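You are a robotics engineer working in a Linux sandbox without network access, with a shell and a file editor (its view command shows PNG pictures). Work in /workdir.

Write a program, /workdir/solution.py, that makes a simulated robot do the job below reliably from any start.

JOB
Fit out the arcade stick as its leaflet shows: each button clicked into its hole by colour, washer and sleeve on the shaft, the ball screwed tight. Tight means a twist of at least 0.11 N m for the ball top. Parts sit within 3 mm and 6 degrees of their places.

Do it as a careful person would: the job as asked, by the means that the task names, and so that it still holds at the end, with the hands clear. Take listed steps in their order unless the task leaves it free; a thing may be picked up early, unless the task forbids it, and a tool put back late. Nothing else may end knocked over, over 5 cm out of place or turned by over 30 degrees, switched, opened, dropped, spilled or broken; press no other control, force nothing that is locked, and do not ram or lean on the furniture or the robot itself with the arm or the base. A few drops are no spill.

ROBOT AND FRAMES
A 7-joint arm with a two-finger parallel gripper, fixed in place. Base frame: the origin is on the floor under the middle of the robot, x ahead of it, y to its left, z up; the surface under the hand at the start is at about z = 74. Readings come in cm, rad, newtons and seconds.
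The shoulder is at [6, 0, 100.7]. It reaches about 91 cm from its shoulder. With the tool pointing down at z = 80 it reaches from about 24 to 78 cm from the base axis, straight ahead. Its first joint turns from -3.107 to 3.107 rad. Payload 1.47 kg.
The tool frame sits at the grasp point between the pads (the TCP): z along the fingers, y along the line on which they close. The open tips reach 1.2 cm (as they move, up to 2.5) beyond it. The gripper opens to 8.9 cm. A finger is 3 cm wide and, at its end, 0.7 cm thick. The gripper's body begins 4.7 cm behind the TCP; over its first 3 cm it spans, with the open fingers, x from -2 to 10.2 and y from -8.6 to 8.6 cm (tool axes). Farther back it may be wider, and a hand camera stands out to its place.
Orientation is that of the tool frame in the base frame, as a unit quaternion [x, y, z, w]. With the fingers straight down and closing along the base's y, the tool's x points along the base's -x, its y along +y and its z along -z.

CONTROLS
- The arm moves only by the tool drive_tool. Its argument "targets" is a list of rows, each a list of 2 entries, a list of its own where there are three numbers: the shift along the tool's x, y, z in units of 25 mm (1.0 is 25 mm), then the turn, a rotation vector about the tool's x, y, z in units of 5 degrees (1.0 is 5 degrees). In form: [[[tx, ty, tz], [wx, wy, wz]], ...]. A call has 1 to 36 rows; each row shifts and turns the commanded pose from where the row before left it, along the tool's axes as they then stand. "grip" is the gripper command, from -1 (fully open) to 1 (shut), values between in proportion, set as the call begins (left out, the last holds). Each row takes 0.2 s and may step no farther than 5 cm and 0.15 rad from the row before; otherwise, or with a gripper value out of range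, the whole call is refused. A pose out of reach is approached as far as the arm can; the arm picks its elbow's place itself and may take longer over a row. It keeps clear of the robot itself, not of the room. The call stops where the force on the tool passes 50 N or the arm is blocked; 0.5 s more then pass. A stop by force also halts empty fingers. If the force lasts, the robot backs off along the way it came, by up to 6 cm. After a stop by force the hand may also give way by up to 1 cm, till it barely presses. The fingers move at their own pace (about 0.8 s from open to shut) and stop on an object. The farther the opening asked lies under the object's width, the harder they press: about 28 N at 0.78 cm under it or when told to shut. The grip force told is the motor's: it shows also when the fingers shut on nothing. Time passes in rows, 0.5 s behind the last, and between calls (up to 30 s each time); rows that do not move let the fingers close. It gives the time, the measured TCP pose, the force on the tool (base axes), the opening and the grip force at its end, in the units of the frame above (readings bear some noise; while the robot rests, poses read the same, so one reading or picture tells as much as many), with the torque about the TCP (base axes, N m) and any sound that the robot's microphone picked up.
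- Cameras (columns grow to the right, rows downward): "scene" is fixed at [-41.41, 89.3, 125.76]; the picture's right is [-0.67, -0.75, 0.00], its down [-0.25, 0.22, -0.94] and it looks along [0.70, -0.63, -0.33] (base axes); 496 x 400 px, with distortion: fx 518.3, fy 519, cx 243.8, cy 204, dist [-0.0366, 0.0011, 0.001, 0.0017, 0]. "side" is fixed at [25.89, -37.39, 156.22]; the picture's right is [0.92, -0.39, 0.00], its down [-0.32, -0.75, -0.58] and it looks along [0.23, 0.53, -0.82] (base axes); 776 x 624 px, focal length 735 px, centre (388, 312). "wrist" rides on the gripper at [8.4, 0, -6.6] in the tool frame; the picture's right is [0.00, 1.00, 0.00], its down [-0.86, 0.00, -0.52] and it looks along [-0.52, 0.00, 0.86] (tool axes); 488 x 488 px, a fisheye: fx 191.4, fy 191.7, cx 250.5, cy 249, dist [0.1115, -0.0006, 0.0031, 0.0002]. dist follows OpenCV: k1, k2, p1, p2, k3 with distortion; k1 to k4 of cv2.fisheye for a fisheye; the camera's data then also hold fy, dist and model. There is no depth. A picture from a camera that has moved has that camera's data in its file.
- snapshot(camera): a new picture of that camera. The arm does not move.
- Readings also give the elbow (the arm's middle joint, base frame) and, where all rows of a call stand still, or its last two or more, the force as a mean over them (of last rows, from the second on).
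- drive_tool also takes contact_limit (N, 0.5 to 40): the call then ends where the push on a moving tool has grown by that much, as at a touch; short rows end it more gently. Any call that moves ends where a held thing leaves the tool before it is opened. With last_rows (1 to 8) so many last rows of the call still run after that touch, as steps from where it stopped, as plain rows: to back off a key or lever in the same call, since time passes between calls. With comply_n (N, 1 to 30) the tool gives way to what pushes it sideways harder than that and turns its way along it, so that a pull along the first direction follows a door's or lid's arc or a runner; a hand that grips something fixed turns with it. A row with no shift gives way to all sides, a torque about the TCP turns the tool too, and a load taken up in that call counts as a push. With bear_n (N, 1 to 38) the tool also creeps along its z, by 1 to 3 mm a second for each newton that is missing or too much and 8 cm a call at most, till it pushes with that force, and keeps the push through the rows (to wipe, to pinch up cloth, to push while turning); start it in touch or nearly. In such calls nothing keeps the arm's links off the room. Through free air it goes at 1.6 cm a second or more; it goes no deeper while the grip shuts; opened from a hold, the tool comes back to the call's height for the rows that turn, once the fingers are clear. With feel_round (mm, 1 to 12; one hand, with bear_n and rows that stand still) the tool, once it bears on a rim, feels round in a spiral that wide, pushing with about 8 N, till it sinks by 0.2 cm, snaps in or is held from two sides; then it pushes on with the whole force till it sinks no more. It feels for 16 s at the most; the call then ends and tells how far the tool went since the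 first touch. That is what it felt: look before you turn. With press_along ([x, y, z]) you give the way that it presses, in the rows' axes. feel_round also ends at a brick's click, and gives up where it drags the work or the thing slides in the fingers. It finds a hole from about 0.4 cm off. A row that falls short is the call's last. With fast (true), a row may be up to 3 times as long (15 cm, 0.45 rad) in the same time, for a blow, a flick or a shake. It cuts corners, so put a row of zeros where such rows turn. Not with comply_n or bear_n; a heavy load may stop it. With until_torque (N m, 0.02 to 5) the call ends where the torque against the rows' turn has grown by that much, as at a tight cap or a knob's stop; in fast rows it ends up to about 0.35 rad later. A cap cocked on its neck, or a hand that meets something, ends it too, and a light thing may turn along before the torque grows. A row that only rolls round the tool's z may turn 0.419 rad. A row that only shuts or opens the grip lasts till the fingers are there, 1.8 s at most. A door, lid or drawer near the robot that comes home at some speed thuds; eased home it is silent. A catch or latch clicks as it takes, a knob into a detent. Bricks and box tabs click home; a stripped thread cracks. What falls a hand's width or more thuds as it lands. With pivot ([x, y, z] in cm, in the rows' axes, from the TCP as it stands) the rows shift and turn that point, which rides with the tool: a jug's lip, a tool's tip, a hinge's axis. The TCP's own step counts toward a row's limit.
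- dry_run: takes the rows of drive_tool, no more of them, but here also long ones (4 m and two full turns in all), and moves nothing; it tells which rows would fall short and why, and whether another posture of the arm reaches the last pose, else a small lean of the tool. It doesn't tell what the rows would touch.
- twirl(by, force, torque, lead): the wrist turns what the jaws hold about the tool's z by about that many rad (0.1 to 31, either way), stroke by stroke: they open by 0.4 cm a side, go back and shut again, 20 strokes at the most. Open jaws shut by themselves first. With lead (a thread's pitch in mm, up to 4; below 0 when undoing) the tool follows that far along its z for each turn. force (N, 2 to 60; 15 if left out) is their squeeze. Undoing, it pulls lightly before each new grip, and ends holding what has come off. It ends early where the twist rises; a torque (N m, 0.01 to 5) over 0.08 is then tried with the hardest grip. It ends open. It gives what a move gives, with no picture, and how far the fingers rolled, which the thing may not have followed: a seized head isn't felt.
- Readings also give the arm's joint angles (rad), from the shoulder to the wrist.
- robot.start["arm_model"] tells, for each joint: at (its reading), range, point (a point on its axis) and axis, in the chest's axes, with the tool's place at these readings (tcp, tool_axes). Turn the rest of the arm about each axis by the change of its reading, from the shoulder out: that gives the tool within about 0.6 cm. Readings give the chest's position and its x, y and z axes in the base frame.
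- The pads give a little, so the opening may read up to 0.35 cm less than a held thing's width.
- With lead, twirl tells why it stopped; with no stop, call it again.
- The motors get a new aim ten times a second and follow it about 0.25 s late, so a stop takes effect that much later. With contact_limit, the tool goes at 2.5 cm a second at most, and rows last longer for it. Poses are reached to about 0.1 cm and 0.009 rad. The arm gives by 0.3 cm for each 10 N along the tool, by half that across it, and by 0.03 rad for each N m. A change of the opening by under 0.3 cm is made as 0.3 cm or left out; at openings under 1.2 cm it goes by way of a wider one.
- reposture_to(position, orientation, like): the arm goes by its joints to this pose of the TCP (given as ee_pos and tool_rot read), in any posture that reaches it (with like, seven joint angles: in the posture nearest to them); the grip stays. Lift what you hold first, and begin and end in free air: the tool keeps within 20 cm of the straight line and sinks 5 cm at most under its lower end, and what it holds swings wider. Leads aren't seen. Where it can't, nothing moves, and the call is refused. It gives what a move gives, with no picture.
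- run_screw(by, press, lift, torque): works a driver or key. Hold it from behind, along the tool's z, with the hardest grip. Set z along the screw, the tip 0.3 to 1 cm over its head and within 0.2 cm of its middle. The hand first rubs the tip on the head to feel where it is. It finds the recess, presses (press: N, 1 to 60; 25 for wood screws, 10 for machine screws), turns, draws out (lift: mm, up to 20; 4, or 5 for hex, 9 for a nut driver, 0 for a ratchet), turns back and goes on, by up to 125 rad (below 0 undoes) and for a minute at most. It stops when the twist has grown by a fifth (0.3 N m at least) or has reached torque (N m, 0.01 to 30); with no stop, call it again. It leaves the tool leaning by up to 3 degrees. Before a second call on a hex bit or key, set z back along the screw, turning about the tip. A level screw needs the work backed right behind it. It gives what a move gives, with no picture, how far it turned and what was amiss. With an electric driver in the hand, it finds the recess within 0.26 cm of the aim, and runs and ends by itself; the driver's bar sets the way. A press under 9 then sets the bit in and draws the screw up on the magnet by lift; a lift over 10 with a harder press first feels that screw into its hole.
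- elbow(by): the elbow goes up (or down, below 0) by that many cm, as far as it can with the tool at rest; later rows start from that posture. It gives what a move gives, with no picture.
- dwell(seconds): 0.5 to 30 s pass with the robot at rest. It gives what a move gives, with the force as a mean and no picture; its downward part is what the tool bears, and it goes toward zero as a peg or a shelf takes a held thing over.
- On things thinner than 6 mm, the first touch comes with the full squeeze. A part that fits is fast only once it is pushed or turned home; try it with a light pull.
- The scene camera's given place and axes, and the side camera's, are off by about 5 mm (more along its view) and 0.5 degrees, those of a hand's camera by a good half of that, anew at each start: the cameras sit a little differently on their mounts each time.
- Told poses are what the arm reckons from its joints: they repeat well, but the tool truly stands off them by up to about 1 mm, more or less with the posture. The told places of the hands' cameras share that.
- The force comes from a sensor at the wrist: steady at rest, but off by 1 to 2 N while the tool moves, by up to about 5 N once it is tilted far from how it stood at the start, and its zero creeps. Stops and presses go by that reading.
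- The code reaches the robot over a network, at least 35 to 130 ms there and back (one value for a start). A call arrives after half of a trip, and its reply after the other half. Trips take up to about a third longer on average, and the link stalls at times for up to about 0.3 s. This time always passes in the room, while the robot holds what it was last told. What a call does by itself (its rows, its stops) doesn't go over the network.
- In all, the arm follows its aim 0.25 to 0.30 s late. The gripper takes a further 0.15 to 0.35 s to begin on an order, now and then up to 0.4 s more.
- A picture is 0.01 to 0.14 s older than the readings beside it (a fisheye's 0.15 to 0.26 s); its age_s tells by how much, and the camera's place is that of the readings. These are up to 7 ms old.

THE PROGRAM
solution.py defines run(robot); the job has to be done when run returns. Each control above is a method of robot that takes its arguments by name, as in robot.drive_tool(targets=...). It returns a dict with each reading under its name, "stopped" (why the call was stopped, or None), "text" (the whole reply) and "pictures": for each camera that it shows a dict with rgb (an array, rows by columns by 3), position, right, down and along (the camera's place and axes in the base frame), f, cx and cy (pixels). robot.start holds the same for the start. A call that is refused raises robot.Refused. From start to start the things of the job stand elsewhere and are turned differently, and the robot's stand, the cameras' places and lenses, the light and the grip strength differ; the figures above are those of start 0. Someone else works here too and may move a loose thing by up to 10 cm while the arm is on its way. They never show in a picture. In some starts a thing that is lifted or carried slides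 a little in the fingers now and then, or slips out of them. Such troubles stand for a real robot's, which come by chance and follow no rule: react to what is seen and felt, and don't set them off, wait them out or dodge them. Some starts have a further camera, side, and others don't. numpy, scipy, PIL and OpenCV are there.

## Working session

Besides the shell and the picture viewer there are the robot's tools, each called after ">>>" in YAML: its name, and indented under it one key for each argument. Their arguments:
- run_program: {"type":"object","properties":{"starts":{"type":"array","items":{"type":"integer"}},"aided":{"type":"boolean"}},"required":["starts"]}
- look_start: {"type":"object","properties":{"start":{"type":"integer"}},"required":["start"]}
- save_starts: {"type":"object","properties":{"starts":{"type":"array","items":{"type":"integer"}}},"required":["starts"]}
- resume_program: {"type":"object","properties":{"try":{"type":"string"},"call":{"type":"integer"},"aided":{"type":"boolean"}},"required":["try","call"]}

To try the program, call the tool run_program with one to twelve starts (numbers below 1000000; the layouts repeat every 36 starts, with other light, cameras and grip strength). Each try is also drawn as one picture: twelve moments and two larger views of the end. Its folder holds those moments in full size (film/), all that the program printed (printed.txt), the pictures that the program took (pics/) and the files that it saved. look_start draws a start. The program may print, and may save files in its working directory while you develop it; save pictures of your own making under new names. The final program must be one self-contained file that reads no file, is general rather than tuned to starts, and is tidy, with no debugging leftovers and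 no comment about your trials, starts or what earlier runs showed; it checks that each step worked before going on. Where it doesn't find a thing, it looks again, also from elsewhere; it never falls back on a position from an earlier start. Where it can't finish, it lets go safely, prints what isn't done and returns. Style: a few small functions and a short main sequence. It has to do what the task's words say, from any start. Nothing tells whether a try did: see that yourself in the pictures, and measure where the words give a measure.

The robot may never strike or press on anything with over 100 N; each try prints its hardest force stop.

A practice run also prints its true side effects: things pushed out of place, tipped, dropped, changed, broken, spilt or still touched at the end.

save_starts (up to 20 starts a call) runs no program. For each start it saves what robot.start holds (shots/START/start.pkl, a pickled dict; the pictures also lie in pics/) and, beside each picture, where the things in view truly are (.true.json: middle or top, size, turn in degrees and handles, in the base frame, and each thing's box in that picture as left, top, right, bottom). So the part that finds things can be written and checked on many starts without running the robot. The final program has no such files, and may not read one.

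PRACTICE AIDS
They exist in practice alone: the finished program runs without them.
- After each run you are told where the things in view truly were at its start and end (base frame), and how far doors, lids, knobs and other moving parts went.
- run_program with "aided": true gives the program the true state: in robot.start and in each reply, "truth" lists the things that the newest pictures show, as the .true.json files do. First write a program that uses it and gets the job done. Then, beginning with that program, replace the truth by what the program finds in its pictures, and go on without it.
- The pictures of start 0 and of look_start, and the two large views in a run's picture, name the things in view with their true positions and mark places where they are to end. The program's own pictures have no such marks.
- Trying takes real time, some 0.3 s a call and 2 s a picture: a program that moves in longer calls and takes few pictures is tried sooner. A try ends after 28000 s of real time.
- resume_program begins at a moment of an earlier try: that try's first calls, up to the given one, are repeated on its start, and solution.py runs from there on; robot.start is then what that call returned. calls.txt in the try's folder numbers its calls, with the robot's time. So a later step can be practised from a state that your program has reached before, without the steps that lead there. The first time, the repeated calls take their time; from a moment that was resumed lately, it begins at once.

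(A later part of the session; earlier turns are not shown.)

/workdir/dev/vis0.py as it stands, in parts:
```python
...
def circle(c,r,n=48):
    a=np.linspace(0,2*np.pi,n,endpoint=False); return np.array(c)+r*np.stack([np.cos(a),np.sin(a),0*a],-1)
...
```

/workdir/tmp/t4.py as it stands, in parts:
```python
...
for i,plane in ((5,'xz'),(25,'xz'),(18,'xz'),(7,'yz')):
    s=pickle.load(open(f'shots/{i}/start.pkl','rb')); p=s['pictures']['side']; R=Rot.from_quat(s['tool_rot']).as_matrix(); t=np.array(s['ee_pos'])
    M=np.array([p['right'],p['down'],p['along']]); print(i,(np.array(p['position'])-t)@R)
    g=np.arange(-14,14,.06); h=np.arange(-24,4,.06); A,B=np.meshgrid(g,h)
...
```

View /workdir/tmp/a.png

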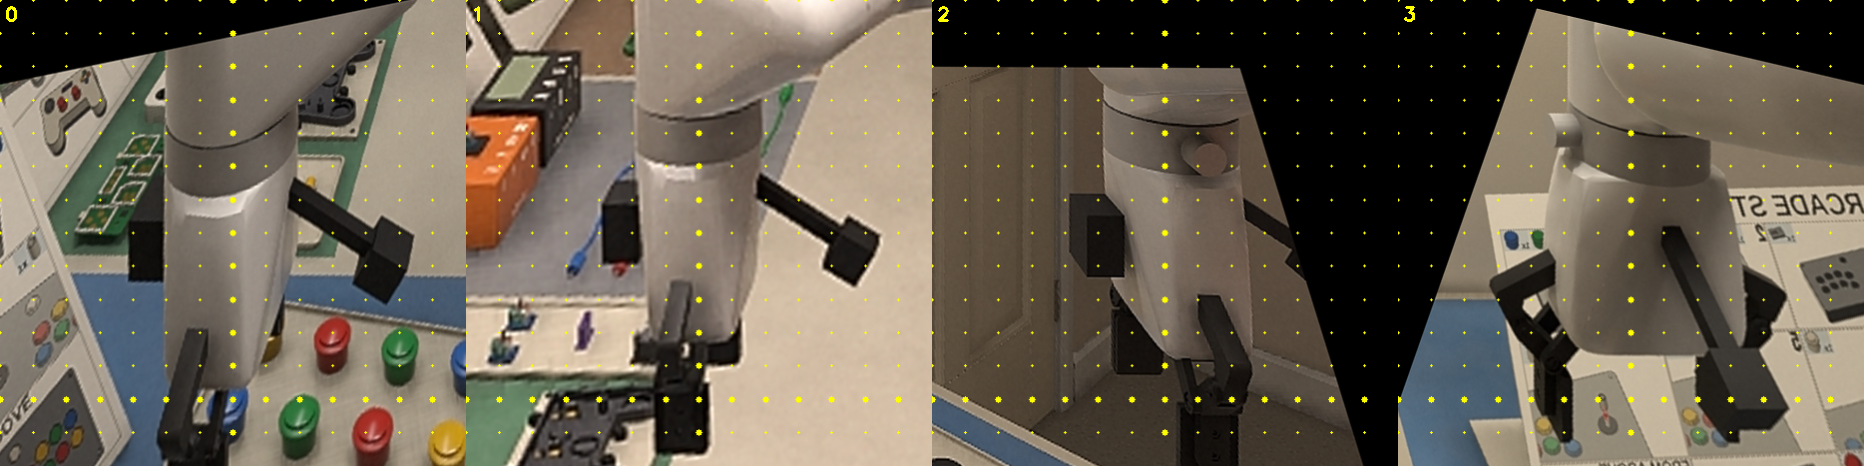

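```bash
cd /workdir; cat > dev/p1.py <<'E'
"""Fit out the arcade stick: nine buttons, dust washer, shaft sleeve and ball top.

Lengths are in cm, angles in rad. Everything is found with the wrist camera, whose
mounting error is first measured on the hole pattern of the case.
"""
import itertools
from dataclasses import dataclass

import cv2
import numpy as np
from scipy.ndimage import gaussian_filter1d, map_coordinates, maximum_filter
from scipy.optimize import least_squares
from scipy.spatial.transform import Rotation

UP = np.array([0.0, 0.0, 1.0])

# The robot: shoulder, and the camera's place in the tool frame.
SHOULDER = np.array([6.0, 0.0, 100.7])
CAMERA = np.array([8.4, 0.0, -6.6])
FULL_OPENING = 8.9
TABLE_GUESS = 74.0

# The case: x runs from the lever to the buttons, y towards the START button.
CASE_HALF = np.array([15.0, 10.0])
CASE_HEIGHT = 5.8
SHAFT, SHAFT_HEIGHT = (-9.2, -0.4), 3.6
BIG_HOLES = [(-0.8, 1.0), (3.0, 2.4), (6.8, 2.4), (10.6, 1.8),
             (-0.8, -3.0), (3.0, -1.6), (6.8, -1.6), (10.6, -2.2)]
START_HOLE = (-1.8, 7.2)
LEAFLET_COLOURS = ["red", "yellow", "green", "blue", "blue", "green", "red", "yellow"]


class Failed(Exception):
    """A step could not be done."""


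# ---------------------------------------------------------------- geometry

def unit(v):
    return v / np.maximum(np.linalg.norm(v, axis=-1, keepdims=True), 1e-9)


def wrap(angle):
    return (angle + np.pi) % (2 * np.pi) - np.pi


def heading(angle):
    return np.stack([np.cos(angle), np.sin(angle), 0 * angle], -1)


def bearing(p):
    """Direction of a point as seen from the shoulder."""
    return np.arctan2(p[1] - SHOULDER[1], p[0] - SHOULDER[0])


def tool_axes(yaw, tilt=0.0):
    """Fingers down with the camera on the side `yaw`; a positive tilt raises the camera."""
    upright = np.column_stack([heading(yaw), heading(yaw - np.pi / 2), -UP])
    return upright @ Rotation.from_rotvec([0, tilt, 0]).as_matrix()


def tip_reach(opening):
    """How far the finger tips stand beyond the TCP."""
    return np.interp(opening, [0, 1.4, 3.3, 4.5, 6.0, 8.9], [2.47, 2.53, 2.5, 2.37, 2.14, 1.27])


def reachable(p, yaw, tilt=0.0):
    """True if the arm gets there unstretched and with its last joint clear of the stops."""
    along = tool_axes(yaw, tilt)[:, 2]
    flange = p - 24.7 * along - SHOULDER
    stretch = np.hypot(flange @ along, np.linalg.norm(np.cross(flange, along)) - 7.6)
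    return 17 < stretch < 63.8 and abs(wrap(yaw - bearing(p))) < 2.6


def ring(centre, radius, count=40):
    """Points and tangents of a level circle."""
    angles = np.linspace(0, 2 * np.pi, count, endpoint=False)
    return centre + radius * heading(angles), heading(angles + np.pi / 2)


def box_corners(xs, ys, zs):
    return np.array(list(itertools.product(xs, ys, zs)), float)


def join(pieces):
    return tuple(np.concatenate(column) for column in zip(*pieces))


# ---------------------------------------------------------------- the arm

class Arm:
    """Keeps the last readings and moves the tool in base coordinates."""

    def __init__(self, robot):
        self.robot = robot
        self.mount = np.zeros(6)
        self.heard = ""
        self.read(robot.start)

    def read(self, reply):
        self.p = np.array(reply["ee_pos"], float)
        self.axes = Rotation.from_quat(reply["tool_rot"]).as_matrix()
        self.yaw = np.arctan2(self.axes[0, 1], -self.axes[1, 1])
        self.tilt = np.arctan2(self.axes[:, 2] @ heading(self.yaw), -self.axes[2, 2])
        self.opening = reply["opening"]
        self.stopped = reply["stopped"]
        self.heard += str(reply.get("heard") or "")
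        self.reply = reply
        return not self.stopped

    def drive(self, rows, **options):
        return self.read(self.robot.drive_tool(targets=rows, **options))

    def rest(self, rows=1, **options):
        return self.drive([[[0, 0, 0], [0, 0, 0]]] * rows, **options)

    def grip(self, opening):
        self.rest(grip=float(np.clip(1 - 2 * opening / FULL_OPENING, -1, 1)))

    def move(self, p, yaw=None, tilt=None, step=3.0, **options):
        """Go straight to a pose, turning the way that the last joint allows. False if stopped."""
        yaw = self.yaw if yaw is None else yaw
        tilt = self.tilt if tilt is None else tilt
        turn = (wrap(yaw - bearing(p)) - wrap(self.yaw - bearing(self.p))
                + wrap(bearing(p) - bearing(self.p)))
        swing = np.hypot(turn, tilt - self.tilt)
        count = int(max(np.linalg.norm(p - self.p) / step, swing / 0.12)) + 1
        rows, axes = [], self.axes
        for share in np.arange(1, count + 1) / count:
            goal = tool_axes(self.yaw + share * turn, self.tilt + share * (tilt - self.tilt))
            shift = (p - self.p) @ axes / count / 2.5
            spin = Rotation.from_matrix(axes.T @ goal).as_rotvec(degrees=True) / 5
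            rows.append([shift.tolist(), spin.tolist()])
            axes = goal
        return all(self.drive(rows[i:i + 36], **options) for i in range(0, count, 36))

    def look(self):
        picture = self.robot.snapshot(camera="wrist")["pictures"]["wrist"]
        return View(picture, self)


# ---------------------------------------------------------------- pictures

class View:
    """A picture of the wrist camera, with the camera's pose and the hand masked out."""

    def __init__(self, picture, arm):
        self.log = np.log(picture["rgb"].astype(np.float32) + 12)
        self.focal = np.array([picture["f"], picture["fy"]])
        self.centre = np.array([picture["cx"], picture["cy"]])
        self.lens = np.r_[np.array(picture["dist"])[::-1], 1]
        self.told_eye = np.array(picture["position"], float)
        self.told_axes = Rotation.from_matrix(
            np.array([picture[key] for key in ("right", "down", "along")])).as_matrix()
        self.tool, self.tool_axes = arm.p, arm.axes
        self.remount(arm.mount)
        self.clear = np.zeros(self.log.shape[:2], np.uint8)
        cv2.circle(self.clear, self.centre.astype(int).tolist(), len(self.clear) // 2 - 10, 1, -1)
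        half, tip = arm.opening / 2, tip_reach(arm.opening)
        for side in (-1, 1):
            self.hide(box_corners((-1.6, 1.6), side * (half + np.array([-0.1, 0.9])), (-2, tip + 0.1)))
            self.hide(box_corners((-1.6, 1.8), side * (half + np.array([0, 2.2])), (-4, tip - 2)))
            self.hide(box_corners((-1.6, 1.8), side * (half + np.array([0, 5])), (-6, tip - 4.5)))
        self.clear[int(self.project(self.tool + self.tool_axes @ [2.2, 0, -4.3])[1]):] = 0

    def remount(self, mount):
        """Correct the told pose by a shift and a turn in the camera's own axes."""
        self.eye = self.told_eye + mount[:3] @ self.told_axes
        self.axes = Rotation.from_rotvec(mount[3:]).as_matrix() @ self.told_axes

    def hide(self, tool_points):
        pixels = self.project(self.tool + tool_points @ self.tool_axes.T)
        cv2.fillConvexPoly(self.clear, cv2.convexHull(pixels.astype(np.int32)), 0)

    def project(self, points):
        q = (points - self.eye) @ self.axes.T
        off_axis = np.maximum(np.hypot(q[..., 0], q[..., 1]), 1e-9)
        angle = np.arctan2(off_axis, q[..., 2])
        bent = angle * np.polyval(self.lens, angle ** 2)
        return q[..., :2] * (bent / off_axis)[..., None] * self.focal + self.centre

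    def sample(self, pixels, image=None):
        pixels = pixels.astype(np.float32)
        return cv2.remap(self.log if image is None else image, pixels, None, cv2.INTER_CUBIC)

    def shows(self, pixels):
        return map_coordinates(self.clear, [pixels[..., 1], pixels[..., 0]], order=0) > 0

    def edges(self, points, tangents, reach):
        """The strongest edge across each point: its pixel, normal and contrast (0 if hidden)."""
        pixels = self.project(points)
        normals = unit(self.project(points + 0.01 * tangents) - pixels)[:, ::-1] * [1, -1]
        offsets = np.arange(-reach - 2, reach + 2.01, 0.25)
        profiles = self.sample(pixels[:, None] + normals[:, None] * offsets[:, None])
        slopes = np.linalg.norm(gaussian_filter1d(profiles, 2.5, axis=1, order=1), axis=2) * 4
        best = slopes[:, 8:-8].argmax(1) + 8
        before, peak, after = (slopes[np.arange(len(best)), best + i] for i in (-1, 0, 1))
        fine = np.clip((before - after) / np.minimum(before - 2 * peak + after, -1e-9) / 2, -1, 1)
        found = pixels + normals * (offsets[best] + fine / 4)[:, None]
        return found, normals, peak * (peak >= np.maximum(before, after)) * self.shows(pixels)


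class Plan:
    """A view redrawn on a level plane, to search it for outlines of known size."""

    def __init__(self, view, centre, half, cell):
        steps = np.arange(-half, half, cell)
        self.cell = cell
        self.points = centre + np.stack([*np.meshgrid(steps, steps), np.zeros((len(steps),) * 2)], -1)
        pixels = view.project(self.points)
        self.log = view.sample(pixels)
        gy, gx = np.gradient(cv2.GaussianBlur(self.log, None, 0.8), cell, axis=(0, 1))
        slope = gx + 1j * gy
        self.field = (slope ** 2).sum(2) / ((abs(slope) ** 2).sum(2) + 0.3 ** 2) * view.shows(pixels)

    def match(self, points, tangents):
        """For every cell, how well the edges run along this outline (at most 1)."""
        cells = np.round(points[:, :2] / self.cell).astype(int)
        size = abs(cells).max()
        kernel = np.zeros((2 * size + 1,) * 2, complex)
        np.add.at(kernel, tuple((cells + size).T[::-1]), -(tangents[:, 0] + 1j * tangents[:, 1]) ** 2)
        return sum(cv2.filter2D(part(self.field).astype(np.float32), -1, part(kernel) / len(cells),
                                borderType=cv2.BORDER_CONSTANT) for part in (np.real, np.imag))

    def peaks(self, score, least, count):
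        """The best local maxima of a score map, as index pairs."""
        rows, columns = np.nonzero((score == maximum_filter(score, int(2 / self.cell))) & (score > least))
        order = np.argsort(-score[rows, columns])[:count]
        return list(zip(rows[order], columns[order]))


def fit_edges(views, outline, place, start, spread, reaches=(3, 2, 1.5)):
    """Adjust parameters until a model's edges lie on those of the pictures.

    outline(x, view) gives the model's points and tangents, place(x, view, points) puts them
    into the room. Returns the parameters and, per view, the share of points on an edge.
    """
    x = start = np.array(start, float)
    for reach in reaches:
        marks = []
        for view in views:
            points, tangents = outline(x, view)
            placed = place(x, view, points)
            found, normals, contrast = view.edges(placed, place(x, view, points + tangents) - placed, reach)
            marks.append((view, points, found, normals, np.clip(contrast / 0.06 - 0.25, 0, 1),
                          view.shows(view.project(placed))))

        def gaps(x):
            return [np.sum((view.project(place(x, view, points)) - found) * normals, 1)
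                    for view, points, found, normals, _, _ in marks]

        def residuals(x):
            softened = [mark[4] * np.sign(gap) * np.sqrt(np.log1p((gap / (0.25 * reach)) ** 2))
                        for mark, gap in zip(marks, gaps(x))]
            return np.concatenate(softened + [(x - start) / spread])

        x = least_squares(residuals, x, x_scale=spread, max_nfev=15).x
    shares = [np.sum((mark[4] > 0.2) & (abs(gap) < 0.8)) / max(mark[5].sum(), 0.4 * len(gap), 1)
              for mark, gap in zip(marks, gaps(x))]
    return x, np.array(shares)


# ---------------------------------------------------------------- the case

class Case:
    """The case's pose (x, y, panel height, yaw) and the round edges that show on its panel."""

    def __init__(self):
        self.pose = np.array([0, 0, TABLE_GUESS + CASE_HEIGHT, 0])
        self.circles = {hole: (1.51, 0.0) for hole in BIG_HOLES}
        self.circles.update({START_HOLE: (1.2, 0.0), SHAFT: (1.1, 0.0)})

    @property
    def table(self):
        return self.pose[2] - CASE_HEIGHT

    def at(self, spot, height=0.0):
        return self.place(self.pose, None, np.array([*spot, height]))

    def local(self, points):
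        return (points - self.pose[:3]) @ Rotation.from_rotvec(self.pose[3] * UP).as_matrix()

    @staticmethod
    def place(pose, view, points):
        return pose[:3] + points @ Rotation.from_rotvec(pose[3] * UP).as_matrix().T

    def outline(self, pose, view):
        return join(ring(np.array([*spot, height]), radius)
                    for spot, (radius, height) in self.circles.items())

    def search(self, view):
        """Look for the pattern of the eight big holes anywhere in a view."""
        plan = Plan(view, np.r_[view.tool[:2], self.pose[2]], 45, 0.15)
        score = np.max([plan.match(*ring(0, radius)) for radius in (1.4, 1.52, 1.64)], 0)
        spots = np.array([complex(*plan.points[cell][:2]) for cell in plan.peaks(score, 0.4, 40)])
        holes = np.array([complex(*hole) for hole in BIG_HOLES])
        best, pose = 6.0, None
        for (a, b), (i, j) in itertools.product(itertools.permutations(spots, 2), ((0, 3), (4, 7), (1, 7))):
            turn = (b - a) / (holes[j] - holes[i])
            if abs(abs(turn) - 1) < 0.12:
                expected = a + (holes - holes[i]) * turn
                votes = np.exp(-(abs(expected[:, None] - spots).min(1) / 0.5) ** 2).sum()
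                if votes > best:
                    middle = expected.mean() - holes.mean() * turn / abs(turn)
                    best, pose = votes, [middle.real, middle.imag, self.pose[2], np.angle(turn)]
        if pose is not None:
            self.pose = np.array(pose)
        return pose is not None

    def track(self, view):
        """Refine the pose in a view. False if the case isn't where it was."""
        pose, shares = fit_edges([view], self.outline, self.place, self.pose, np.array([1, 1, 0.003, 0.1]))
        if shares[0] > 0.55:
            self.pose = np.r_[pose[:2], self.pose[2], pose[3]]
        return shares[0] > 0.55
E
cat > tmp/t5.py <<'E'
import sys; sys.path[:0]=['dev','tmp']
from p1 import *
import pickle, json, time
class R: pass
for i in range(36):
    r=R(); r.start=pickle.load(open(f'shots/{i}/start.pkl','rb')); arm=Arm(r); t0=time.time()
    v=View(r.start['pictures']['wrist'],arm); c=Case(); ok=c.search(v)
    T=[t for t in json.load(open(f'shots/{i}/pics/000_side.true.json'))['things'] if 'case' in t['name']][0]
    print(i,ok,*( (np.round(c.pose[:2]-T['centre'][:2],1),round(np.degrees(wrap(c.pose[3]-np.radians(T['yaw']))),1)) if ok else (np.round(np.array(T['centre'])-arm.p)[:2],)),round(time.time()-t0,1),end=' | ')
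E
python3 tmp/t5.py
```

```text
0 True [-0.6  0.2] -0.1 0.4 | 1 True [0. 0.] -0.2 0.2 | 2 False [ 24. -14.] 0.4 | 3 False [ 25. -14.] 0.2 | 4 True [-0.4  0.4] -0.2 0.2 | 5 True [-0.2 -0.1] -0.5 0.2 | 6 True [ 0.2 -0.2] -0.6 0.2 | 7 True [ 0.2 -0.5] 0.3 0.2 | 8 True [-0.  -0.5] -0.4 0.2 | 9 True [-0.4 -0. ] 0.2 0.2 | 10 True [0.1 0.3] -0.3 0.2 | 11 True [-0.7 -0.2] 0.4 0.2 | 12 True [-0.5 -0.4] 0.4 0.3 | 13 True [-0.3 -0.6] -0.3 0.2 | 14 True [ 0.  -0.5] -0.1 0.2 | 15 True [-0.5  0.3] 0.6 0.2 | 16 True [0.1 0.3] 0.2 0.2 | 17 False [21. 23.] 0.2 | 18 True [-0.2 -0.8] -0.8 0.2 | 19 True [ 0.  -0.3] 0.4 0.2 | 20 True [0.2 0.2] -0.6 0.2 | 21 False [-21.  44.] 0.2 | 22 True [-0.5 -0.1] 0.3 0.2 | 23 True [-0.1  0.1] 0.8 0.2 | 24 True [-0.1 -0.6] -0.1 0.2 | 25 True [-0.1 -0.1] 0.9 0.2 | 26 True [-0.5  0.2] -0.3 0.2 | 27 True [-0.5 -0.1] -0.6 0.2 | 28 True [-0.1 -0.2] 0.0 0.2 | 29 True [-0.5 -0.1] 0.0 0.2 | 30 True [-0.1 -0.3] -1.0 0.2 | 31 False [24. 20.] 0.2 | 32 True [-0.7  0.1] 0.0 0.2 | 33 True [-0.4 -0.4] -0.5 0.2 | 34 True [-0.5  0.1] -0.1 0.2 | 35 False [-22.  32.] 0.2 | 
```

```bash
cd /workdir; cat > dev/p2a.py <<'E'

@dataclass(frozen=True)
class Kind:
    name: str
    discs: tuple
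    below: float

    @property
    def width(self): return 2 * max(d[0] for d in self.discs)
    @property
    def bottom(self): return min(d[1] for d in self.discs)
    @property
    def top(self): return max(d[2] for d in self.discs)

BIG = ((1.65, -0.1, 0.1), (1.45, -2.1, -0.1), (1.25, 0.1, 0.8))
KINDS = {c: Kind(c + " arcade button", BIG, 0.5) for c in ("red", "yellow", "green", "blue")}
WHITE = Kind("small white button", ((1.35, -0.1, 0.1), (1.15, -2.1, -0.1), (1.0, 0.1, 0.8)), 0.5)
WASHER = Kind("dust washer", ((1.9, -0.1, 0.1),), 0.4)
SLEEVE = Kind("shaft sleeve", ((0.7, -1.2, 1.2),), 0.2)
BALL = Kind("ball top", ((1.75, -1.45, 1.75),), 0.8)

def hand_points(opening):
    half, tip = opening / 2, tip_reach(opening)
    blocks = [((-2.3, 2.3), (-5, 5), (-9, -4.5)), ((-4, 4), (-5.5, 5.5), (-28, -11)),
              ((-6, -3), (-2.5, 2.5), (-13, -8)), ((7, 11), (-1.6, 1.6), (-10, -5.5))]
    for side in (-1, 1):
        blocks += [((-1.5, 1.5), side * (half + np.array([0, 0.7])), (tip - 2, tip)),
                   ((-1.5, 1.5), side * (half + np.array([0, 1.8])), (tip - 5, tip - 2.2)),
                   ((-1, 1), side * (half + np.array([0, 4.2])), (-7, tip - 6))]
    return np.vstack([box_corners(*(np.linspace(*span, 5) for span in block)) for block in blocks])

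def travel(arm, case, p, yaw, tilt=0.0, hang=0.0):
    sink = max(-(hand_points(arm.opening) @ tool_axes(0.0, t)[2]).min() for t in (arm.tilt, tilt))
    level = case.pose[2] + SHAFT_HEIGHT + 1.2 + sink + hang
    if arm.p[2] < level - 0.3:
        arm.move(np.r_[arm.p[:2], level])
    arm.move(np.r_[p[:2], max(level, p[2])], yaw, tilt)
    if p[2] < level:
        return arm.move(p, yaw, tilt, step=1.0)

def find_case(arm, case):
    if case.search(arm.look()): return
    start = bearing(arm.p)
    arm.move(np.r_[arm.p[:2], max(arm.p[2], 105)])
    for direction in sorted(np.arange(-0.6, 1.9, 0.6), key=lambda d: abs(d - 0.6)):
        arm.move(np.r_[(SHOULDER + 50 * heading(direction))[:2], 105], direction, 0.0)
        if case.search(arm.look()): return
    raise Failed("case not found")

def calibrate(arm, case):
    middle = case.at((3, 0))
    side = np.sign(wrap(arm.yaw - bearing(arm.p))) or 1
    views = []
    for turn in side * np.array([2.4, 1.2, 0, -1.2, -2.4]):
        yaw = bearing(middle) + turn
        travel(arm, case, middle - 3 * heading(yaw) + 11 * UP, yaw)
        views.append(arm.look()); dbg(arm, 'calib')
    case.search(views[-1])
    spot = case.at((-4.5, -5))
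    arm.grip(0)
    travel(arm, case, spot + 4.5 * UP, arm.yaw)
    arm.move(spot + UP, step=0.2, contact_limit=3)
    case.pose[2] = arm.p[2] - tip_reach(0)
    arm.move(arm.p + 6 * UP)
    def place(x, view, points):
        view.remount(x[4:])
        return Case.place(x, view, points)
    rough = []
    for view in views:
        case.search(view); rough.append((view, case.pose.copy()))
    corners = np.array([[*h, 0] for h in BIG_HOLES])
    for view in views: view.remount(np.zeros(6))
    seen = []
    for view, pose in rough:
        pose, share = fit_edges([view], case.outline, Case.place, pose, np.array([1, 1, 2, 0.1]), (5, 3, 2))
        seen.append(view.project(Case.place(pose, view, corners)))
    x0 = np.r_[case.pose, np.zeros(6)]; spread = np.array([2, 2, 0.005, 0.1, 0.5, 0.5, 1, 0.01, 0.01, 0.01])
    x = least_squares(lambda x: np.r_[np.ravel([v.project(place(x, v, corners)) - s for v, s in zip(views, seen)]), (x - x0) / spread], x0, x_scale=spread).x
    x, shares = fit_edges(views, case.outline, place, x, spread)
    case.pose, arm.mount = x[:4], x[4:]
    print('calib', x.round(3), shares.round(2))

def truth_of(arm, name):
    return [t for t in arm.truth if t['name'] == name]

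def plan_grasp(arm, case, kind, centre, others, across=None):
    opening = kind.width + 1.4
    hand = hand_points(opening); best = None
    for tilt in (0, 0.2, 0.35, 0.5, 0.65):
        for yaw in bearing(centre) + np.arange(-2.4, 2.41, 0.15):
            if across is not None and abs(np.sin(yaw - across)) > 0.35: continue
            axes = tool_axes(yaw, tilt)
            hold = np.array([-min(0.7, 2 * tilt), 0, tip_reach(kind.width) - kind.below])
            p = centre - axes @ hold
            if not all(reachable(q, yaw, tilt) for q in (p, np.r_[(p - 4 * axes[:, 2])[:2], case.pose[2] + 9.5])): continue
            pts = p + hand @ axes.T
            q = abs(case.local(pts) + [0, 0, 2.5]) - [15, 10, 3.5]
            room = np.linalg.norm(np.maximum(q, 0), axis=1).min()
            for o in others: room = min(room, np.linalg.norm(pts - o, axis=1).min() - 2)
            cost = 6 * tilt - 3 * min(room, 1.2) + abs(abs(wrap(yaw - bearing(p))) - 1.7) * .5 + 0.1 * abs(wrap(yaw - arm.yaw))
            if best is None or cost < best[0]: best = (cost, p, yaw, tilt, hold, room)
    if best is None: raise Failed('unreachable')
    return best[1:]

def fetch(arm, case, kind):
    for attempt in range(4):
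        cands = [t for t in arm.known.values() if t['name'] == kind.name and not (abs(case.local(np.array(t['centre']))[:2]) < CASE_HALF).all()]
        if not cands: raise Failed('none ' + kind.name)
        t = cands[0]
        if t['tilt'] > 10: raise Failed('lying ' + str(t))
        centre = np.array(t['centre']) - UP * (kind.top + kind.bottom) / 2
        others = [np.array(o['centre']) for o in arm.known.values() if o is not t and 'size' in o and max(o['size']) < 5]
        p, yaw, tilt, hold, room = plan_grasp(arm, case, kind, centre, others, np.radians(t['yaw'] + 90) if kind is WASHER else None)
        axes = tool_axes(yaw, tilt)
        print(f'{kind.name}: rel yaw {wrap(yaw-bearing(p)):.2f} tilt {tilt} room {room:.1f} t={arm.reply["time_s"]}')
        arm.grip(kind.width + 1.4)
        above = np.r_[(centre - axes @ CAMERA)[:2], case.pose[2] + 8]
        travel(arm, case, above, yaw, tilt); arm.look(); dbg(arm, 'nadir', kind=kind.name, centre=t['centre'])
        travel(arm, case, p - 3.5 * axes[:, 2], yaw, tilt); arm.look(); dbg(arm, 'hover', kind=kind.name, centre=t['centre'])
        now = [o for o in arm.known.values() if o['name'] == kind.name and np.linalg.norm(np.subtract(o['centre'], t['centre'])) < .15]
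        if not now: print('  MOVED', t['centre'], [o['centre'] for o in arm.known.values() if o['name'] == kind.name]); continue
        arm.move(p - axes[:, 2], yaw, tilt, step=0.5, contact_limit=5) and arm.move(p, yaw, tilt, step=0.3, contact_limit=5)
        if arm.stopped: print('  stop on the way down', arm.p - p)
        arm.grip(kind.width - 1)
        hold = (centre - arm.p) @ arm.axes; hold[1] = 0
        if abs(arm.opening - kind.width) > .25: print('  bad grip', arm.opening); arm.grip(kind.width + 1.4); arm.look(); continue
        arm.move(arm.p + 1.5 * UP, step=0.5); arm.move(arm.p - 2.5 * axes[:, 2])
        arm.look(); dbg(arm, 'held', kind=kind.name, hold=hold)
        return hold, tilt
    raise Failed('fetch')

def held_truth(arm, kind, hold, tag):
    ts = [t for t in arm.known.values() if t['name'] == kind.name]
    t = min(ts, key=lambda t: np.linalg.norm(t['centre'] - arm.p))
    h = (np.array(t['centre']) - UP * (kind.top + kind.bottom) / 2 - arm.p) @ arm.axes
    if np.linalg.norm(h - hold) > .17 or t['tilt'] > 1: print('  SLID', tag, (h - hold).round(2), t, arm.opening, arm.heard)
    return h

def install(arm, case, kind, spot, entry, depth):
    for attempt in range(3):
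        hold, tilt = fetch(arm, case, kind)
        held_truth(arm, kind, hold, 'lift')
        target = case.at(spot, entry)
        yaw = min((y for y in bearing(target) + np.arange(-2.4, 2.41, .2) if reachable(target + 7 * UP - tool_axes(y, tilt) @ hold, y, tilt)),
                  key=lambda y: abs(wrap(y - bearing(target) - wrap(arm.yaw - bearing(arm.p)))))
        axes = tool_axes(yaw, tilt)
        def pose(h): return case.at(spot, entry + h - kind.bottom) - axes @ hold
        travel(arm, case, pose(1.5), yaw, tilt, 1.7)
        if arm.stopped: print('  travel stop', arm.stopped, arm.heard)
        view = arm.look(); dbg(arm, 'over', kind=kind.name, hold=hold, case=case.pose.copy(), circles=dict(case.circles))
        h = held_truth(arm, kind, hold, 'over')
        if abs(arm.opening - kind.width) > .3: print('  LOST', arm.heard); travel(arm, case, case.at((0, 0), 18), arm.yaw); arm.look(); dbg(arm, 'lost'); continue
        if np.linalg.norm(h - hold) > .17: hold = h * [1, 0, 1]
        old = case.pose.copy()
        if not case.track(view):
            print('  CASE MOVED?'); travel(arm, case, case.at((0, 0), 18), arm.yaw, tilt); v = arm.look(); print(case.search(v), case.track(v), case.pose - old)
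            travel(arm, case, pose(1.5), yaw, tilt, 1.7); case.track(arm.look())
        for h in (0.8, 0.3): arm.move(pose(h), yaw, tilt, step=0.3)
        for k in range(3):
            arm.move(pose(-depth), yaw, tilt, step=0.2, contact_limit=4)
            got = pose(0)[2] - arm.p[2]
            print(f'  case d {(case.pose-old).round(3)} depth {got:.2f} err {(arm.p-pose(0))[:2].round(2)}', (arm.stopped or '')[:60])
            if got > depth - .45: break
            arm.rest(3, bear_n=4, feel_round=2.5, press_along=(-UP @ arm.axes).tolist()); got = pose(0)[2] - arm.p[2]
            print(f'  felt: depth {got:.2f} err {(arm.p-pose(0))[:2].round(2)}', (arm.stopped or '')[:90])
            if got > depth - .45: break
        if abs(arm.opening - kind.width) > .3: print('  LOST late', arm.heard)
        return
    raise Failed('install')

def release(arm, kind):
    arm.grip(kind.width + 0.7); arm.move(arm.p + 3 * UP, step=1)

def run(robot):
    arm, case = DebugArm(robot), Case()
    try:
        find_case(arm, case); calibrate(arm, case); arm.grip(8.9)
        travel(arm, case, case.at((0, 0), 20), bearing(case.pose) - 2.4); arm.look(); dbg(arm, 'survey')
        for dx in (-1, 1):
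            travel(arm, case, np.r_[(SHOULDER + min(60, np.linalg.norm(case.at((dx * 24, 0))[:2] - SHOULDER[:2])) * heading(bearing(case.at((dx * 24, 0)))))[:2], case.pose[2] + 12], bearing(case.at((dx * 24, 0)))); arm.look(); dbg(arm, 'survey')
        for kind, spot in [(KINDS[c], h) for c, h in zip(LEAFLET_COLOURS, BIG_HOLES)] + [(WHITE, START_HOLE)]:
            install(arm, case, kind, spot, 0, 0.7); release(arm, kind)
            arm.grip(0); arm.heard = ''
            arm.move(case.at(spot, 4.2), arm.yaw, 0.0); arm.move(case.at(spot, 2), step=0.2, contact_limit=20); print('  press', arm.heard, round(arm.p[2] - case.pose[2] - 2.47, 2), arm.reply['wrist_force'])
            arm.move(arm.p + 3 * UP); case.circles[spot] = (kind.width / 2, 0.08)
        install(arm, case, WASHER, SHAFT, SHAFT_HEIGHT, 2.8); release(arm, WASHER); case.circles[SHAFT] = (1.9, 0.1)
        install(arm, case, SLEEVE, SHAFT, SHAFT_HEIGHT, 3.0); release(arm, SLEEVE)
        install(arm, case, BALL, SHAFT, SHAFT_HEIGHT, 0.5)
        for k in range(5):
            arm.read(robot.twirl(by=25, force=15, torque=.16, lead=1.0)); print('  twirl', round(arm.p[2] - case.pose[2], 2), arm.reply['fingers rolled'], arm.stopped, arm.heard)
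            if arm.stopped: break
        arm.move(arm.p + 8 * UP); arm.look(); dbg(arm, 'end')
    except Failed as e:
        print('FAILED', e)
    finally:
        pickle.dump(LOG, open('log.pkl', 'wb'))
E
cat > dev/dbg.py <<'E'

import pickle
LOG = []
class DebugArm(Arm):
    known = {}
    def look(self):
        rep = self.robot.snapshot(camera="wrist"); self.pic = rep["pictures"]["wrist"]; self.truth = rep.get('truth') or []
        if not self.known: self.note(self.robot.start.get('truth') or [])
        self.note(self.truth)
        return View(self.pic, self)
    def note(self, truth):
        names = {}
        for t in truth:
            if 'centre' in t: names.setdefault(t['name'], []).append(t)
        for n, ts in names.items():
            olds = [k for k in self.known if k[0] == n]
            cap = 2 if 'arcade button' in n else 1
            for t in ts:
                near = [k for k in olds if np.linalg.norm(np.subtract(self.known[k]['centre'], t['centre'])) < .5]
                if near: self.known[near[0]] = t; olds.remove(near[0]); t['done'] = 1
            for t in ts:
                if t.get('done'): continue
                if len([k for k in self.known if k[0] == n]) < cap: self.known[(n, len(self.known))] = t
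                elif olds: k = min(olds, key=lambda k: (self.known[k]['centre'][2] < 77.5) or -1 if t['centre'][2] > 77.5 else np.linalg.norm(np.subtract(self.known[k]['centre'], t['centre']))); self.known[k] = t; olds.remove(k)
def dbg(arm, tag, **kw):
    LOG.append(dict(tag=tag, pic=arm.pic, p=arm.p.copy(), axes=arm.axes.copy(), opening=arm.opening, mount=arm.mount.copy(), truth=arm.truth, t=arm.reply['time_s'], **kw))
E
cat dev/p1.py dev/dbg.py dev/p2a.py > solution.py
```

```text
(no output)
```

>>> run_program:
  starts: [1,2,13]
  aided: true

```text
start 1: the program ran to its end; ended at 779 s after 405 calls; force stops 0; side effects: none; picture: runs/007_start1/film.png
truly, at the start (base frame, cm): arcade stick case middle [48.5, 8.8, 78.7], turned 93.0 degrees; dust washer middle [49.2, 32.0, 75.3], turned -90.0 degrees; shaft sleeve middle [57.3, 34.3, 75.6], turned 96.0 degrees; red arcade button middle [49.9, -23.8, 75.8], turned -92.0 degrees; yellow arcade button middle [37.3, -16.6, 75.8], turned -92.0 degrees; green arcade button middle [43.5, -23.6, 75.8], turned -92.0 degrees; blue arcade button middle [56.5, -17.1, 75.8], turned -92.0 degrees; blue arcade button middle [37.1, -23.4, 75.8], turned -92.0 degrees; green arcade button middle [50.1, -17.0, 75.8], turned -92.0 degrees; red arcade button middle [43.7, -16.8, 75.8], turned -92.0 degrees; yellow arcade button middle [56.3, -23.9, 75.8], turned -92.0 degrees; small white button middle [36.4, 32.0, 75.8], turned -90.0 degrees; ball top middle [42.6, 32.0, 76.0], turned -90.0 degrees; lever tray middle [46.0, 32.0, 74.6], turned -90.0 degrees; duster middle [70.5, 35.8, 76.1], its own corners [[67.3, 32.1, 74.1], [74.0, 26.9, 74.1], [65.4, 30.6, 74.1], [77.3, 39.4, 74.1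]], 18% lying open
truly, at the end (base frame, cm): arcade stick case middle [48.5, 8.8, 78.7], turned 93.0 degrees; dust washer middle [49.4, -0.4, 79.9], turned -125.0 degrees; shaft sleeve middle [49.5, -0.4, 81.2], turned 67.0 degrees; red arcade button middle [47.6, 7.9, 79.3], turned -47.0 degrees; yellow arcade button middle [46.0, 11.6, 79.3], turned -50.0 degrees; green arcade button middle [45.8, 15.4, 79.3], turned -36.0 degrees; blue arcade button middle [46.1, 19.2, 79.3], turned -46.0 degrees; blue arcade button middle [51.9, 8.2, 80.7], turned -59.0 degrees; green arcade button middle [50.0, 11.8, 79.3], turned -54.0 degrees; red arcade button middle [49.7, 15.6, 79.3], turned -53.0 degrees; yellow arcade button middle [50.1, 19.5, 79.3], turned -43.0 degrees; small white button middle [41.5, 6.5, 79.3], turned -127.0 degrees; ball top middle [49.5, -0.4, 84.1], turned -126.0 degrees; button tray middle [46.8, -20.3, 74.5], turned -92.0 degrees; leaflet middle [75.0, -7.8, 87.3], turned -84.0 degrees; lever tray middle [46.0, 32.0, 74.6], turned -90.0 degrees
epth 1.46 err [-0.03  0.14] stopped in row 3: it sank and bears again, or is held from two sides; the commanded pose i
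  press snap 0.92 [-0.6, -0.3, 0.8]
yellow arcade button: rel yaw 1.65 tilt 0 room 7.9 t=407.6
  SLID lift [-0.15 -0.04 -0.13] {'name': 'yellow arcade button', 'centre': [56.2, -24.0, 79.9], 'size': [3.3, 3.3, 2.9], 'yaw': -92.0, 'tilt': 1, 'foot_top_z': [78.4, 81.4]} 3.32 snap
  CASE MOVED?
True True [-0.01245634  0.02154816  0.          0.00222911]
  case d [-0.012  0.022  0.     0.002] depth 0.05 err [0.04 0.01] stopped in row 5: the force on the tool changed by as much a
  felt: depth 0.12 err [-0.06 -0.06] stopped in row 3: it sank and bears again, or is held from two sides; the commanded pose i
  case d [-0.012  0.022  0.     0.002] depth 0.15 err [-0.06 -0.04] stopped in row 3: the force on the tool changed by as much a
  felt: depth 1.41 err [-0.11  0.23] stopped in row 3: it sank and bears again, or is held from two sides; the commanded pose i
  press snap 0.91 [-0.6, -0.3, 1.6]
small white button: rel yaw 1.65 tilt 0 room 1.5 t=466.3
  CASE MOVED?
True True [-0.02590546  0.01951974  0.         -0.00188386]
  case d [-0.026  0.02   0.    -0.002] depth 0.17 err [-0.04  0.02] stopped in row 5: the force on the tool changed by as much a
  felt: depth 1.58 err [-0.14  0.11] stopped in row 3: it sank and bears again, or is held from two sides; the commanded pose i
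  press snap 0.9 [0.1, 0.1, 1.2]
dust washer: rel yaw 2.25 tilt 0 room 1.5 t=513.8
  CASE MOVED?
True True [0.04531793 0.00772962 0.         0.0008686 ]
  case d [0.045 0.008 0.    0.001] depth 0.11 err [0.03 0.08] stopped in row 4: the force on the tool changed by as much a
  felt: depth 3.21 err [-0.22  0.14] stopped in row 3: it sank and bears again, or is held from two sides; the commanded pose i
shaft sleeve: rel yaw 1.65 tilt 0 room 5.6 t=555.8
  case d [-0.174  0.238  0.    -0.003] depth 0.95 err [0.03 0.03] stopped in row 9: the force on the tool changed by as much a
  felt: depth 3.46 err [ 0.03 -0.09] stopped in row 3: it sank and bears again, or is held from two sides; the commanded pose i
ball top: rel yaw 1.65 tilt 0 room 3.2 t=590.6
  CASE MOVED?
True True [ 0.05110905 -0.26732912  0.          0.00163379]
  case d [0.019 0.015 0.    0.001] depth 0.27 err [-0.01 -0.14] stopped in row 5: the force on the tool changed by as much a
  twirl 6.19 19.897 None snap
  twirl 6.07 15.708 None snap
  twirl 6.12 1.885 the twist at the wrist rose to the torque asked for snap

start 2: the program ran to its end; ended at 673 s after 393 calls; force stops 0; side effects: none; picture: runs/007_start2/film.png
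truly, at the start (base frame, cm): arcade stick case middle [48.4, 14.7, 78.7], turned -91.0 degrees; dust washer middle [49.2, 37.0, 75.3], turned -90.0 degrees; shaft sleeve middle [53.3, 38.1, 75.6], turned 95.0 degrees; red arcade button middle [49.2, -17.4, 75.8], turned -90.0 degrees; yellow arcade button middle [36.4, -10.6, 75.8], turned -90.0 degrees; green arcade button middle [42.8, -17.4, 75.8], turned -90.0 degrees; blue arcade button middle [55.6, -10.6, 75.8], turned -90.0 degrees; blue arcade button middle [36.4, -17.4, 75.8], turned -90.0 degrees; green arcade button middle [49.2, -10.6, 75.8], turned -90.0 degrees; red arcade button middle [42.8, -10.6, 75.8], turned -90.0 degrees; yellow arcade button middle [55.6, -17.4, 75.8], turned -90.0 degrees; small white button middle [36.4, 37.0, 75.8], turned -90.0 degrees; ball top middle [42.6, 37.0, 76.0], turned -90.0 degrees; lever tray middle [46.0, 37.0, 74.6], turned -90.0 degrees
truly, at the end (base frame, cm): arcade stick case middle [48.4, 14.7, 78.7], turned -91.0 degrees; dust washer middle [48.1, 23.9, 79.9], turned -101.0 degrees; shaft sleeve middle [48.1, 23.9, 81.2], turned 85.0 degrees; red arcade button middle [49.4, 15.5, 79.3], turned -45.0 degrees; yellow arcade button middle [50.7, 11.7, 79.3], turned -54.0 degrees; green arcade button middle [50.7, 7.9, 79.3], turned -57.0 degrees; blue arcade button middle [50.1, 4.1, 79.3], turned -74.0 degrees; blue arcade button middle [45.4, 15.5, 79.3], turned -40.0 degrees; green arcade button middle [46.7, 11.7, 79.3], turned -64.0 degrees; red arcade button middle [46.7, 7.9, 79.3], turned -67.0 degrees; yellow arcade button middle [46.1, 4.1, 79.3], turned -72.0 degrees; small white button middle [55.6, 16.4, 79.3], turned -126.0 degrees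; ball top middle [48.1, 23.9, 84.1], turned -102.0 degrees; lever tray middle [46.0, 37.0, 74.6], turned -90.0 degrees; leaflet middle [73.7, 6.0, 87.3], turned -93.0 degrees; duster middle [70.5, 40.8, 76.1], its own corners [[67.3, 37.1, 74.1], [74.0, 31.9, 74.1], [65.4, 35.6, 74.1], [77.3, 44.4, 74.1]], 18% lying open
True True [ 0.05396413 -0.0540117   0.          0.00036002]
  case d [ 0.054 -0.054  0.     0.   ] depth 0.18 err [-0.03  0.06] stopped in row 5: the force on the tool changed by as much a
  felt: depth 1.53 err [-0.12  0.08] stopped in row 3: it sank and bears again, or is held from two sides; the commanded pose i
  press snap 0.89 [-0.5, -0.3, 1.2]
red arcade button: rel yaw 1.65 tilt 0 room 3.2 t=297.3
  CASE MOVED?
True True [-0.03998691  0.03129447  0.          0.00103256]
  case d [-0.04   0.031  0.     0.001] depth 0.16 err [-0.    0.03] stopped in row 5: the force on the tool changed by as much a
  felt: depth 1.62 err [-0.17  0.06] stopped in row 3: it sank and bears again, or is held from two sides; the commanded pose i
  press snap 0.88 [-0.5, -0.1, 0.6]
yellow arcade button: rel yaw 1.65 tilt 0 room 6.7 t=339.2
  CASE MOVED?
True True [3.76154238e-02 2.58152318e-02 0.00000000e+00 3.72476585e-05]
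  case d [0.038 0.026 0.    0.   ] depth 0.05 err [0.02 0.02] stopped in row 5: the force on the tool changed by as much a
  felt: depth 1.67 err [-0.18  0.01] stopped in row 3: it sank and bears again, or is held from two sides; the commanded pose i
  press snap 0.87 [-0.4, 0.3, 1.0]
small white button: rel yaw 1.65 tilt 0 room 1.7 t=384.1
  CASE MOVED?
True True [-0.02170877 -0.01850342  0.          0.00038519]
  case d [-0.022 -0.019  0.     0.   ] depth 0.77 err [-0.01  0.02] 
  press snap 0.9 [-0.7, -0.4, 1.0]
dust washer: rel yaw 2.40 tilt 0 room 0.7 t=423.0
  case d [-0.099  0.098  0.    -0.007] depth 2.76 err [ 0.03 -0.01] 
shaft sleeve: rel yaw 1.65 tilt 0 room 3.7 t=450.6
  SLID lift [ 0.02  0.06 -0.18] {'name': 'shaft sleeve', 'centre': [53.3, 38.1, 79.7], 'size': [1.4, 1.4, 2.4], 'yaw': 96.0, 'tilt': 0, 'foot_top_z': [78.5, 80.9]} 1.4 snap
  CASE MOVED?
True True [ 0.14290881 -0.12735104  0.          0.00498325]
  case d [ 0.143 -0.127  0.     0.005] depth 0.92 err [0.05 0.02] stopped in row 8: the force on the tool changed by as much a
  felt: depth 3.44 err [-0.09  0.14] stopped in row 3: it sank and bears again, or is held from two sides; the commanded pose i
ball top: rel yaw 1.65 tilt 0 room 1.7 t=488.8
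  CASE MOVED?
True True [-0.01610193  0.048467    0.          0.00016397]
  case d [-0.016  0.048  0.     0.   ] depth 0.29 err [-0.06  0.08] stopped in row 5: the force on the tool changed by as much a
  twirl 6.26 20.071 None snap
  twirl 6.18 15.708 None snap
  twirl 6.21 1.833 the twist at the wrist rose to the torque asked for snap

start 13: the program ran to its end; ended at 728 s after 405 calls; force stops 0; side effects: none; picture: runs/007_start13/film.png
truly, at the start (base frame, cm): arcade stick case middle [33.7, 52.1, 78.7], turned -52.0 degrees; dust washer middle [15.7, 68.0, 75.3], turned -45.0 degrees; shaft sleeve middle [19.5, 76.2, 75.6], turned 29.0 degrees; red arcade button middle [54.7, 28.1, 75.8], turned -45.0 degrees; yellow arcade button middle [40.8, 24.0, 75.8], turned -45.0 degrees; green arcade button middle [50.2, 23.7, 75.8], turned -45.0 degrees; blue arcade button middle [54.5, 37.5, 75.8], turned -45.0 degrees; blue arcade button middle [45.6, 19.2, 75.8], turned -45.0 degrees; green arcade button middle [50.0, 33.0, 75.8], turned -45.0 degrees; red arcade button middle [45.4, 28.5, 75.8], turned -45.0 degrees; yellow arcade button middle [59.3, 32.6, 75.8], turned -45.0 degrees; small white button middle [6.6, 59.0, 75.8], turned -45.0 degrees; ball top middle [11.0, 63.4, 76.0], turned -45.0 degrees; lever tray middle [13.4, 65.8, 74.6], turned -45.0 degrees
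truly, at the end (base frame, cm): arcade stick case middle [33.7, 52.1, 78.7], turned -52.0 degrees; dust washer middle [27.7, 59.1, 79.9], turned -58.0 degrees; shaft sleeve middle [27.7, 59.1, 81.2], turned 22.0 degrees; red arcade button middle [34.0, 53.3, 79.3], turned -14.0 degrees; yellow arcade button middle [37.4, 51.2, 79.3], turned -24.0 degrees; green arcade button middle [39.7, 48.2, 79.3], turned -21.0 degrees; blue arcade button middle [41.6, 44.8, 79.3], turned -35.0 degrees; blue arcade button middle [30.8, 50.8, 79.3], turned -13.0 degrees; green arcade button middle [34.2, 48.7, 79.3], turned -27.0 degrees; red arcade button middle [36.6, 45.7, 79.3], turned -26.0 degrees; yellow arcade button middle [38.5, 42.3, 79.3], turned -27.0 degrees; small white button middle [38.2, 57.9, 79.3], turned -75.0 degrees; ball top middle [27.7, 59.1, 84.1], turned -55.0 degrees; lever tray middle [13.4, 65.8, 74.6], turned -45.0 degrees; duster middle [28.1, 85.7, 76.1], its own corners [[28.5, 80.9, 74.1], [36.9, 81.9, 74.1], [28.2, 78.5, 74.1], [30.4, 93.1, 74.1]], 18% lying open; leaflet middle [57.3, 69.6, 87.3], turned -55.0 degrees
rce on the tool changed by as much a
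  felt: depth 1.38 err [-0.25  0.15] stopped in row 3: it sank and bears again, or is held from two sides; the commanded pose i
  press snap 0.89 [-0.1, -1.0, 1.2]
yellow arcade button: rel yaw 1.65 tilt 0 room 5.8 t=356.5
  CASE MOVED?
True True [-0.04421321  0.0203129   0.         -0.00403387]
  case d [-0.044  0.02   0.    -0.004] depth 0.19 err [-0.07  0.08] stopped in row 5: the force on the tool changed by as much a
  felt: depth 1.52 err [-0.16  0.15] stopped in row 3: it sank and bears again, or is held from two sides; the commanded pose i
  press snap 0.87 [0.2, -0.4, 0.0]
small white button: rel yaw 1.65 tilt 0 room 1.5 t=400.2
  SLID lift [-0.07  0.07 -0.16] {'name': 'small white button', 'centre': [6.7, 59.0, 79.9], 'size': [2.7, 2.7, 2.9], 'yaw': -45.0, 'tilt': 0, 'foot_top_z': [78.5, 81.4]} 2.68 snap
  CASE MOVED?
True True [ 0.03894349 -0.05198137  0.          0.00116026]
  case d [ 0.039 -0.052  0.     0.001] depth 0.06 err [-0.01  0.06] stopped in row 6: the force on the tool changed by as much a
  felt: depth 1.60 err [-0.16  0.27] stopped in row 3: it sank and bears again, or is held from two sides; the commanded pose i
  press snap 0.87 [0.1, -1.4, 1.2]
dust washer: rel yaw 2.25 tilt 0 room 2.1 t=449.9
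  CASE MOVED?
True True [ 0.05957176  0.13677438  0.         -0.00288157]
  case d [ 0.06   0.137  0.    -0.003] depth 0.93 err [-0.01  0.01] stopped in row 9: the force on the tool changed by as much a
  felt: depth 3.30 err [-0.28  0.03] stopped in row 3: it sank and bears again, or is held from two sides; the commanded pose i
shaft sleeve: rel yaw 0.60 tilt 0.35 room 4.9 t=490.5
  CASE MOVED?
False True [-0.15797783 -0.25835814  0.         -0.00179948]
  case d [-0.158 -0.258  0.    -0.002] depth 0.93 err [-0.04  0.06] stopped in row 10: the force on the tool changed by as much 
  felt: depth 3.44 err [-0.03  0.28] stopped in row 3: it sank and bears again, or is held from two sides; the commanded pose i
ball top: rel yaw 1.65 tilt 0 room 3.7 t=530.4
  CASE MOVED?
True True [0.11946952 0.22928467 0.         0.00149365]
  case d [0.119 0.229 0.    0.001] depth -0.03 err [0.02 0.09] stopped in row 4: the force on the tool changed by as much a
  felt: depth 0.28 err [-0.3   0.11] stopped in row 3: it sank and bears again, or is held from two sides; the commanded pose i
  twirl 6.31 20.42 None snap
  twirl 6.26 15.533 None snap
  twirl 6.24 1.431 the twist at the wrist rose to the torque asked for snap
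```

```bash
cd /workdir; for s in 1 2 13; do grep -A1 calib runs/007_start$s/printed.txt | head -2 | cut -c1-200; done; grep -n -A16 "blue" runs/007_start1/printed.txt | sed -n 8,32p | cut -c1-210; grep -h -E "SLID|LOST|MOVED \[" runs/007_*/printed.txt | cut -c1-100
```

```text
calib [ 4.8643e+01  8.7100e+00  7.9790e+01  1.6340e+00 -1.5700e-01 -4.0500e-01
 -6.9400e-01  2.1000e-02 -4.0000e-03  8.0000e-03] [0.54 0.53 0.53 0.58 0.57]
calib [ 4.8332e+01  1.4714e+01  7.9770e+01 -1.5760e+00  1.6500e-01 -4.0900e-01
 -5.7300e-01  1.5000e-02 -3.0000e-03 -5.0000e-03] [0.79 0.86 0.85 0.8  0.76]
calib [ 3.3757e+01  5.2031e+01  7.9780e+01 -9.1200e-01  2.1100e-01 -2.6000e-01
 -8.3100e-01  1.7000e-02 -2.0000e-03  0.0000e+00] [0.54 0.51 0.59 0.61 0.57]
28-  CASE MOVED?
29-True True [-0.0094942  -0.03270389  0.          0.0005361 ]
30-  case d [-0.009 -0.033  0.     0.001] depth 0.06 err [ 0.03 -0.04] stopped in row 5: the force on the tool changed by as much a
31-  felt: depth 0.09 err [-0.79 -0.17] 
32-  case d [-0.009 -0.033  0.     0.001] depth 0.10 err [-0.82 -0.15] stopped in row 2: the force on the tool changed by as much a
33-  felt: depth 0.16 err [-0.83 -0.43] 
34-  case d [-0.009 -0.033  0.     0.001] depth 0.16 err [-0.82 -0.38] stopped in row 2: the force on the tool changed by as much a
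35-  felt: depth 0.19 err [-0.98 -0.43] 
36-  press  2.29 [0.7, 0.3, 0.7]
37-green arcade button: rel yaw 1.80 tilt 0 room 1.3 t=316.3
38-  CASE MOVED?
39-True True [0.01621924 0.07135221 0.         0.00212669]
40-  case d [0.016 0.071 0.    0.002] depth 0.07 err [0.06 0.01] stopped in row 4: the force on the tool changed by as much a
41-  felt: depth 1.26 err [-0.11 -0.04] stopped in row 3: it sank and bears again, or is held from two sides; the commanded pose i
42-  press snap 0.92 [-0.5, -0.1, 1.4]
43-red arcade button: rel yaw 1.65 tilt 0 room 3.2 t=362.6
  SLID lift [-0.15 -0.04 -0.13] {'name': 'yellow arcade button', 'centre': [56.2, -24.0, 79.9], 'siz
  SLID lift [-0.02  0.01 -0.18] {'name': 'green arcade button', 'centre': [50.0, 33.0, 79.9], 'size'
  SLID lift [-0.07  0.07 -0.16] {'name': 'small white button', 'centre': [6.7, 59.0, 79.9], 'size': 
  SLID lift [ 0.02  0.06 -0.18] {'name': 'shaft sleeve', 'centre': [53.3, 38.1, 79.7], 'size': [1.4,
```

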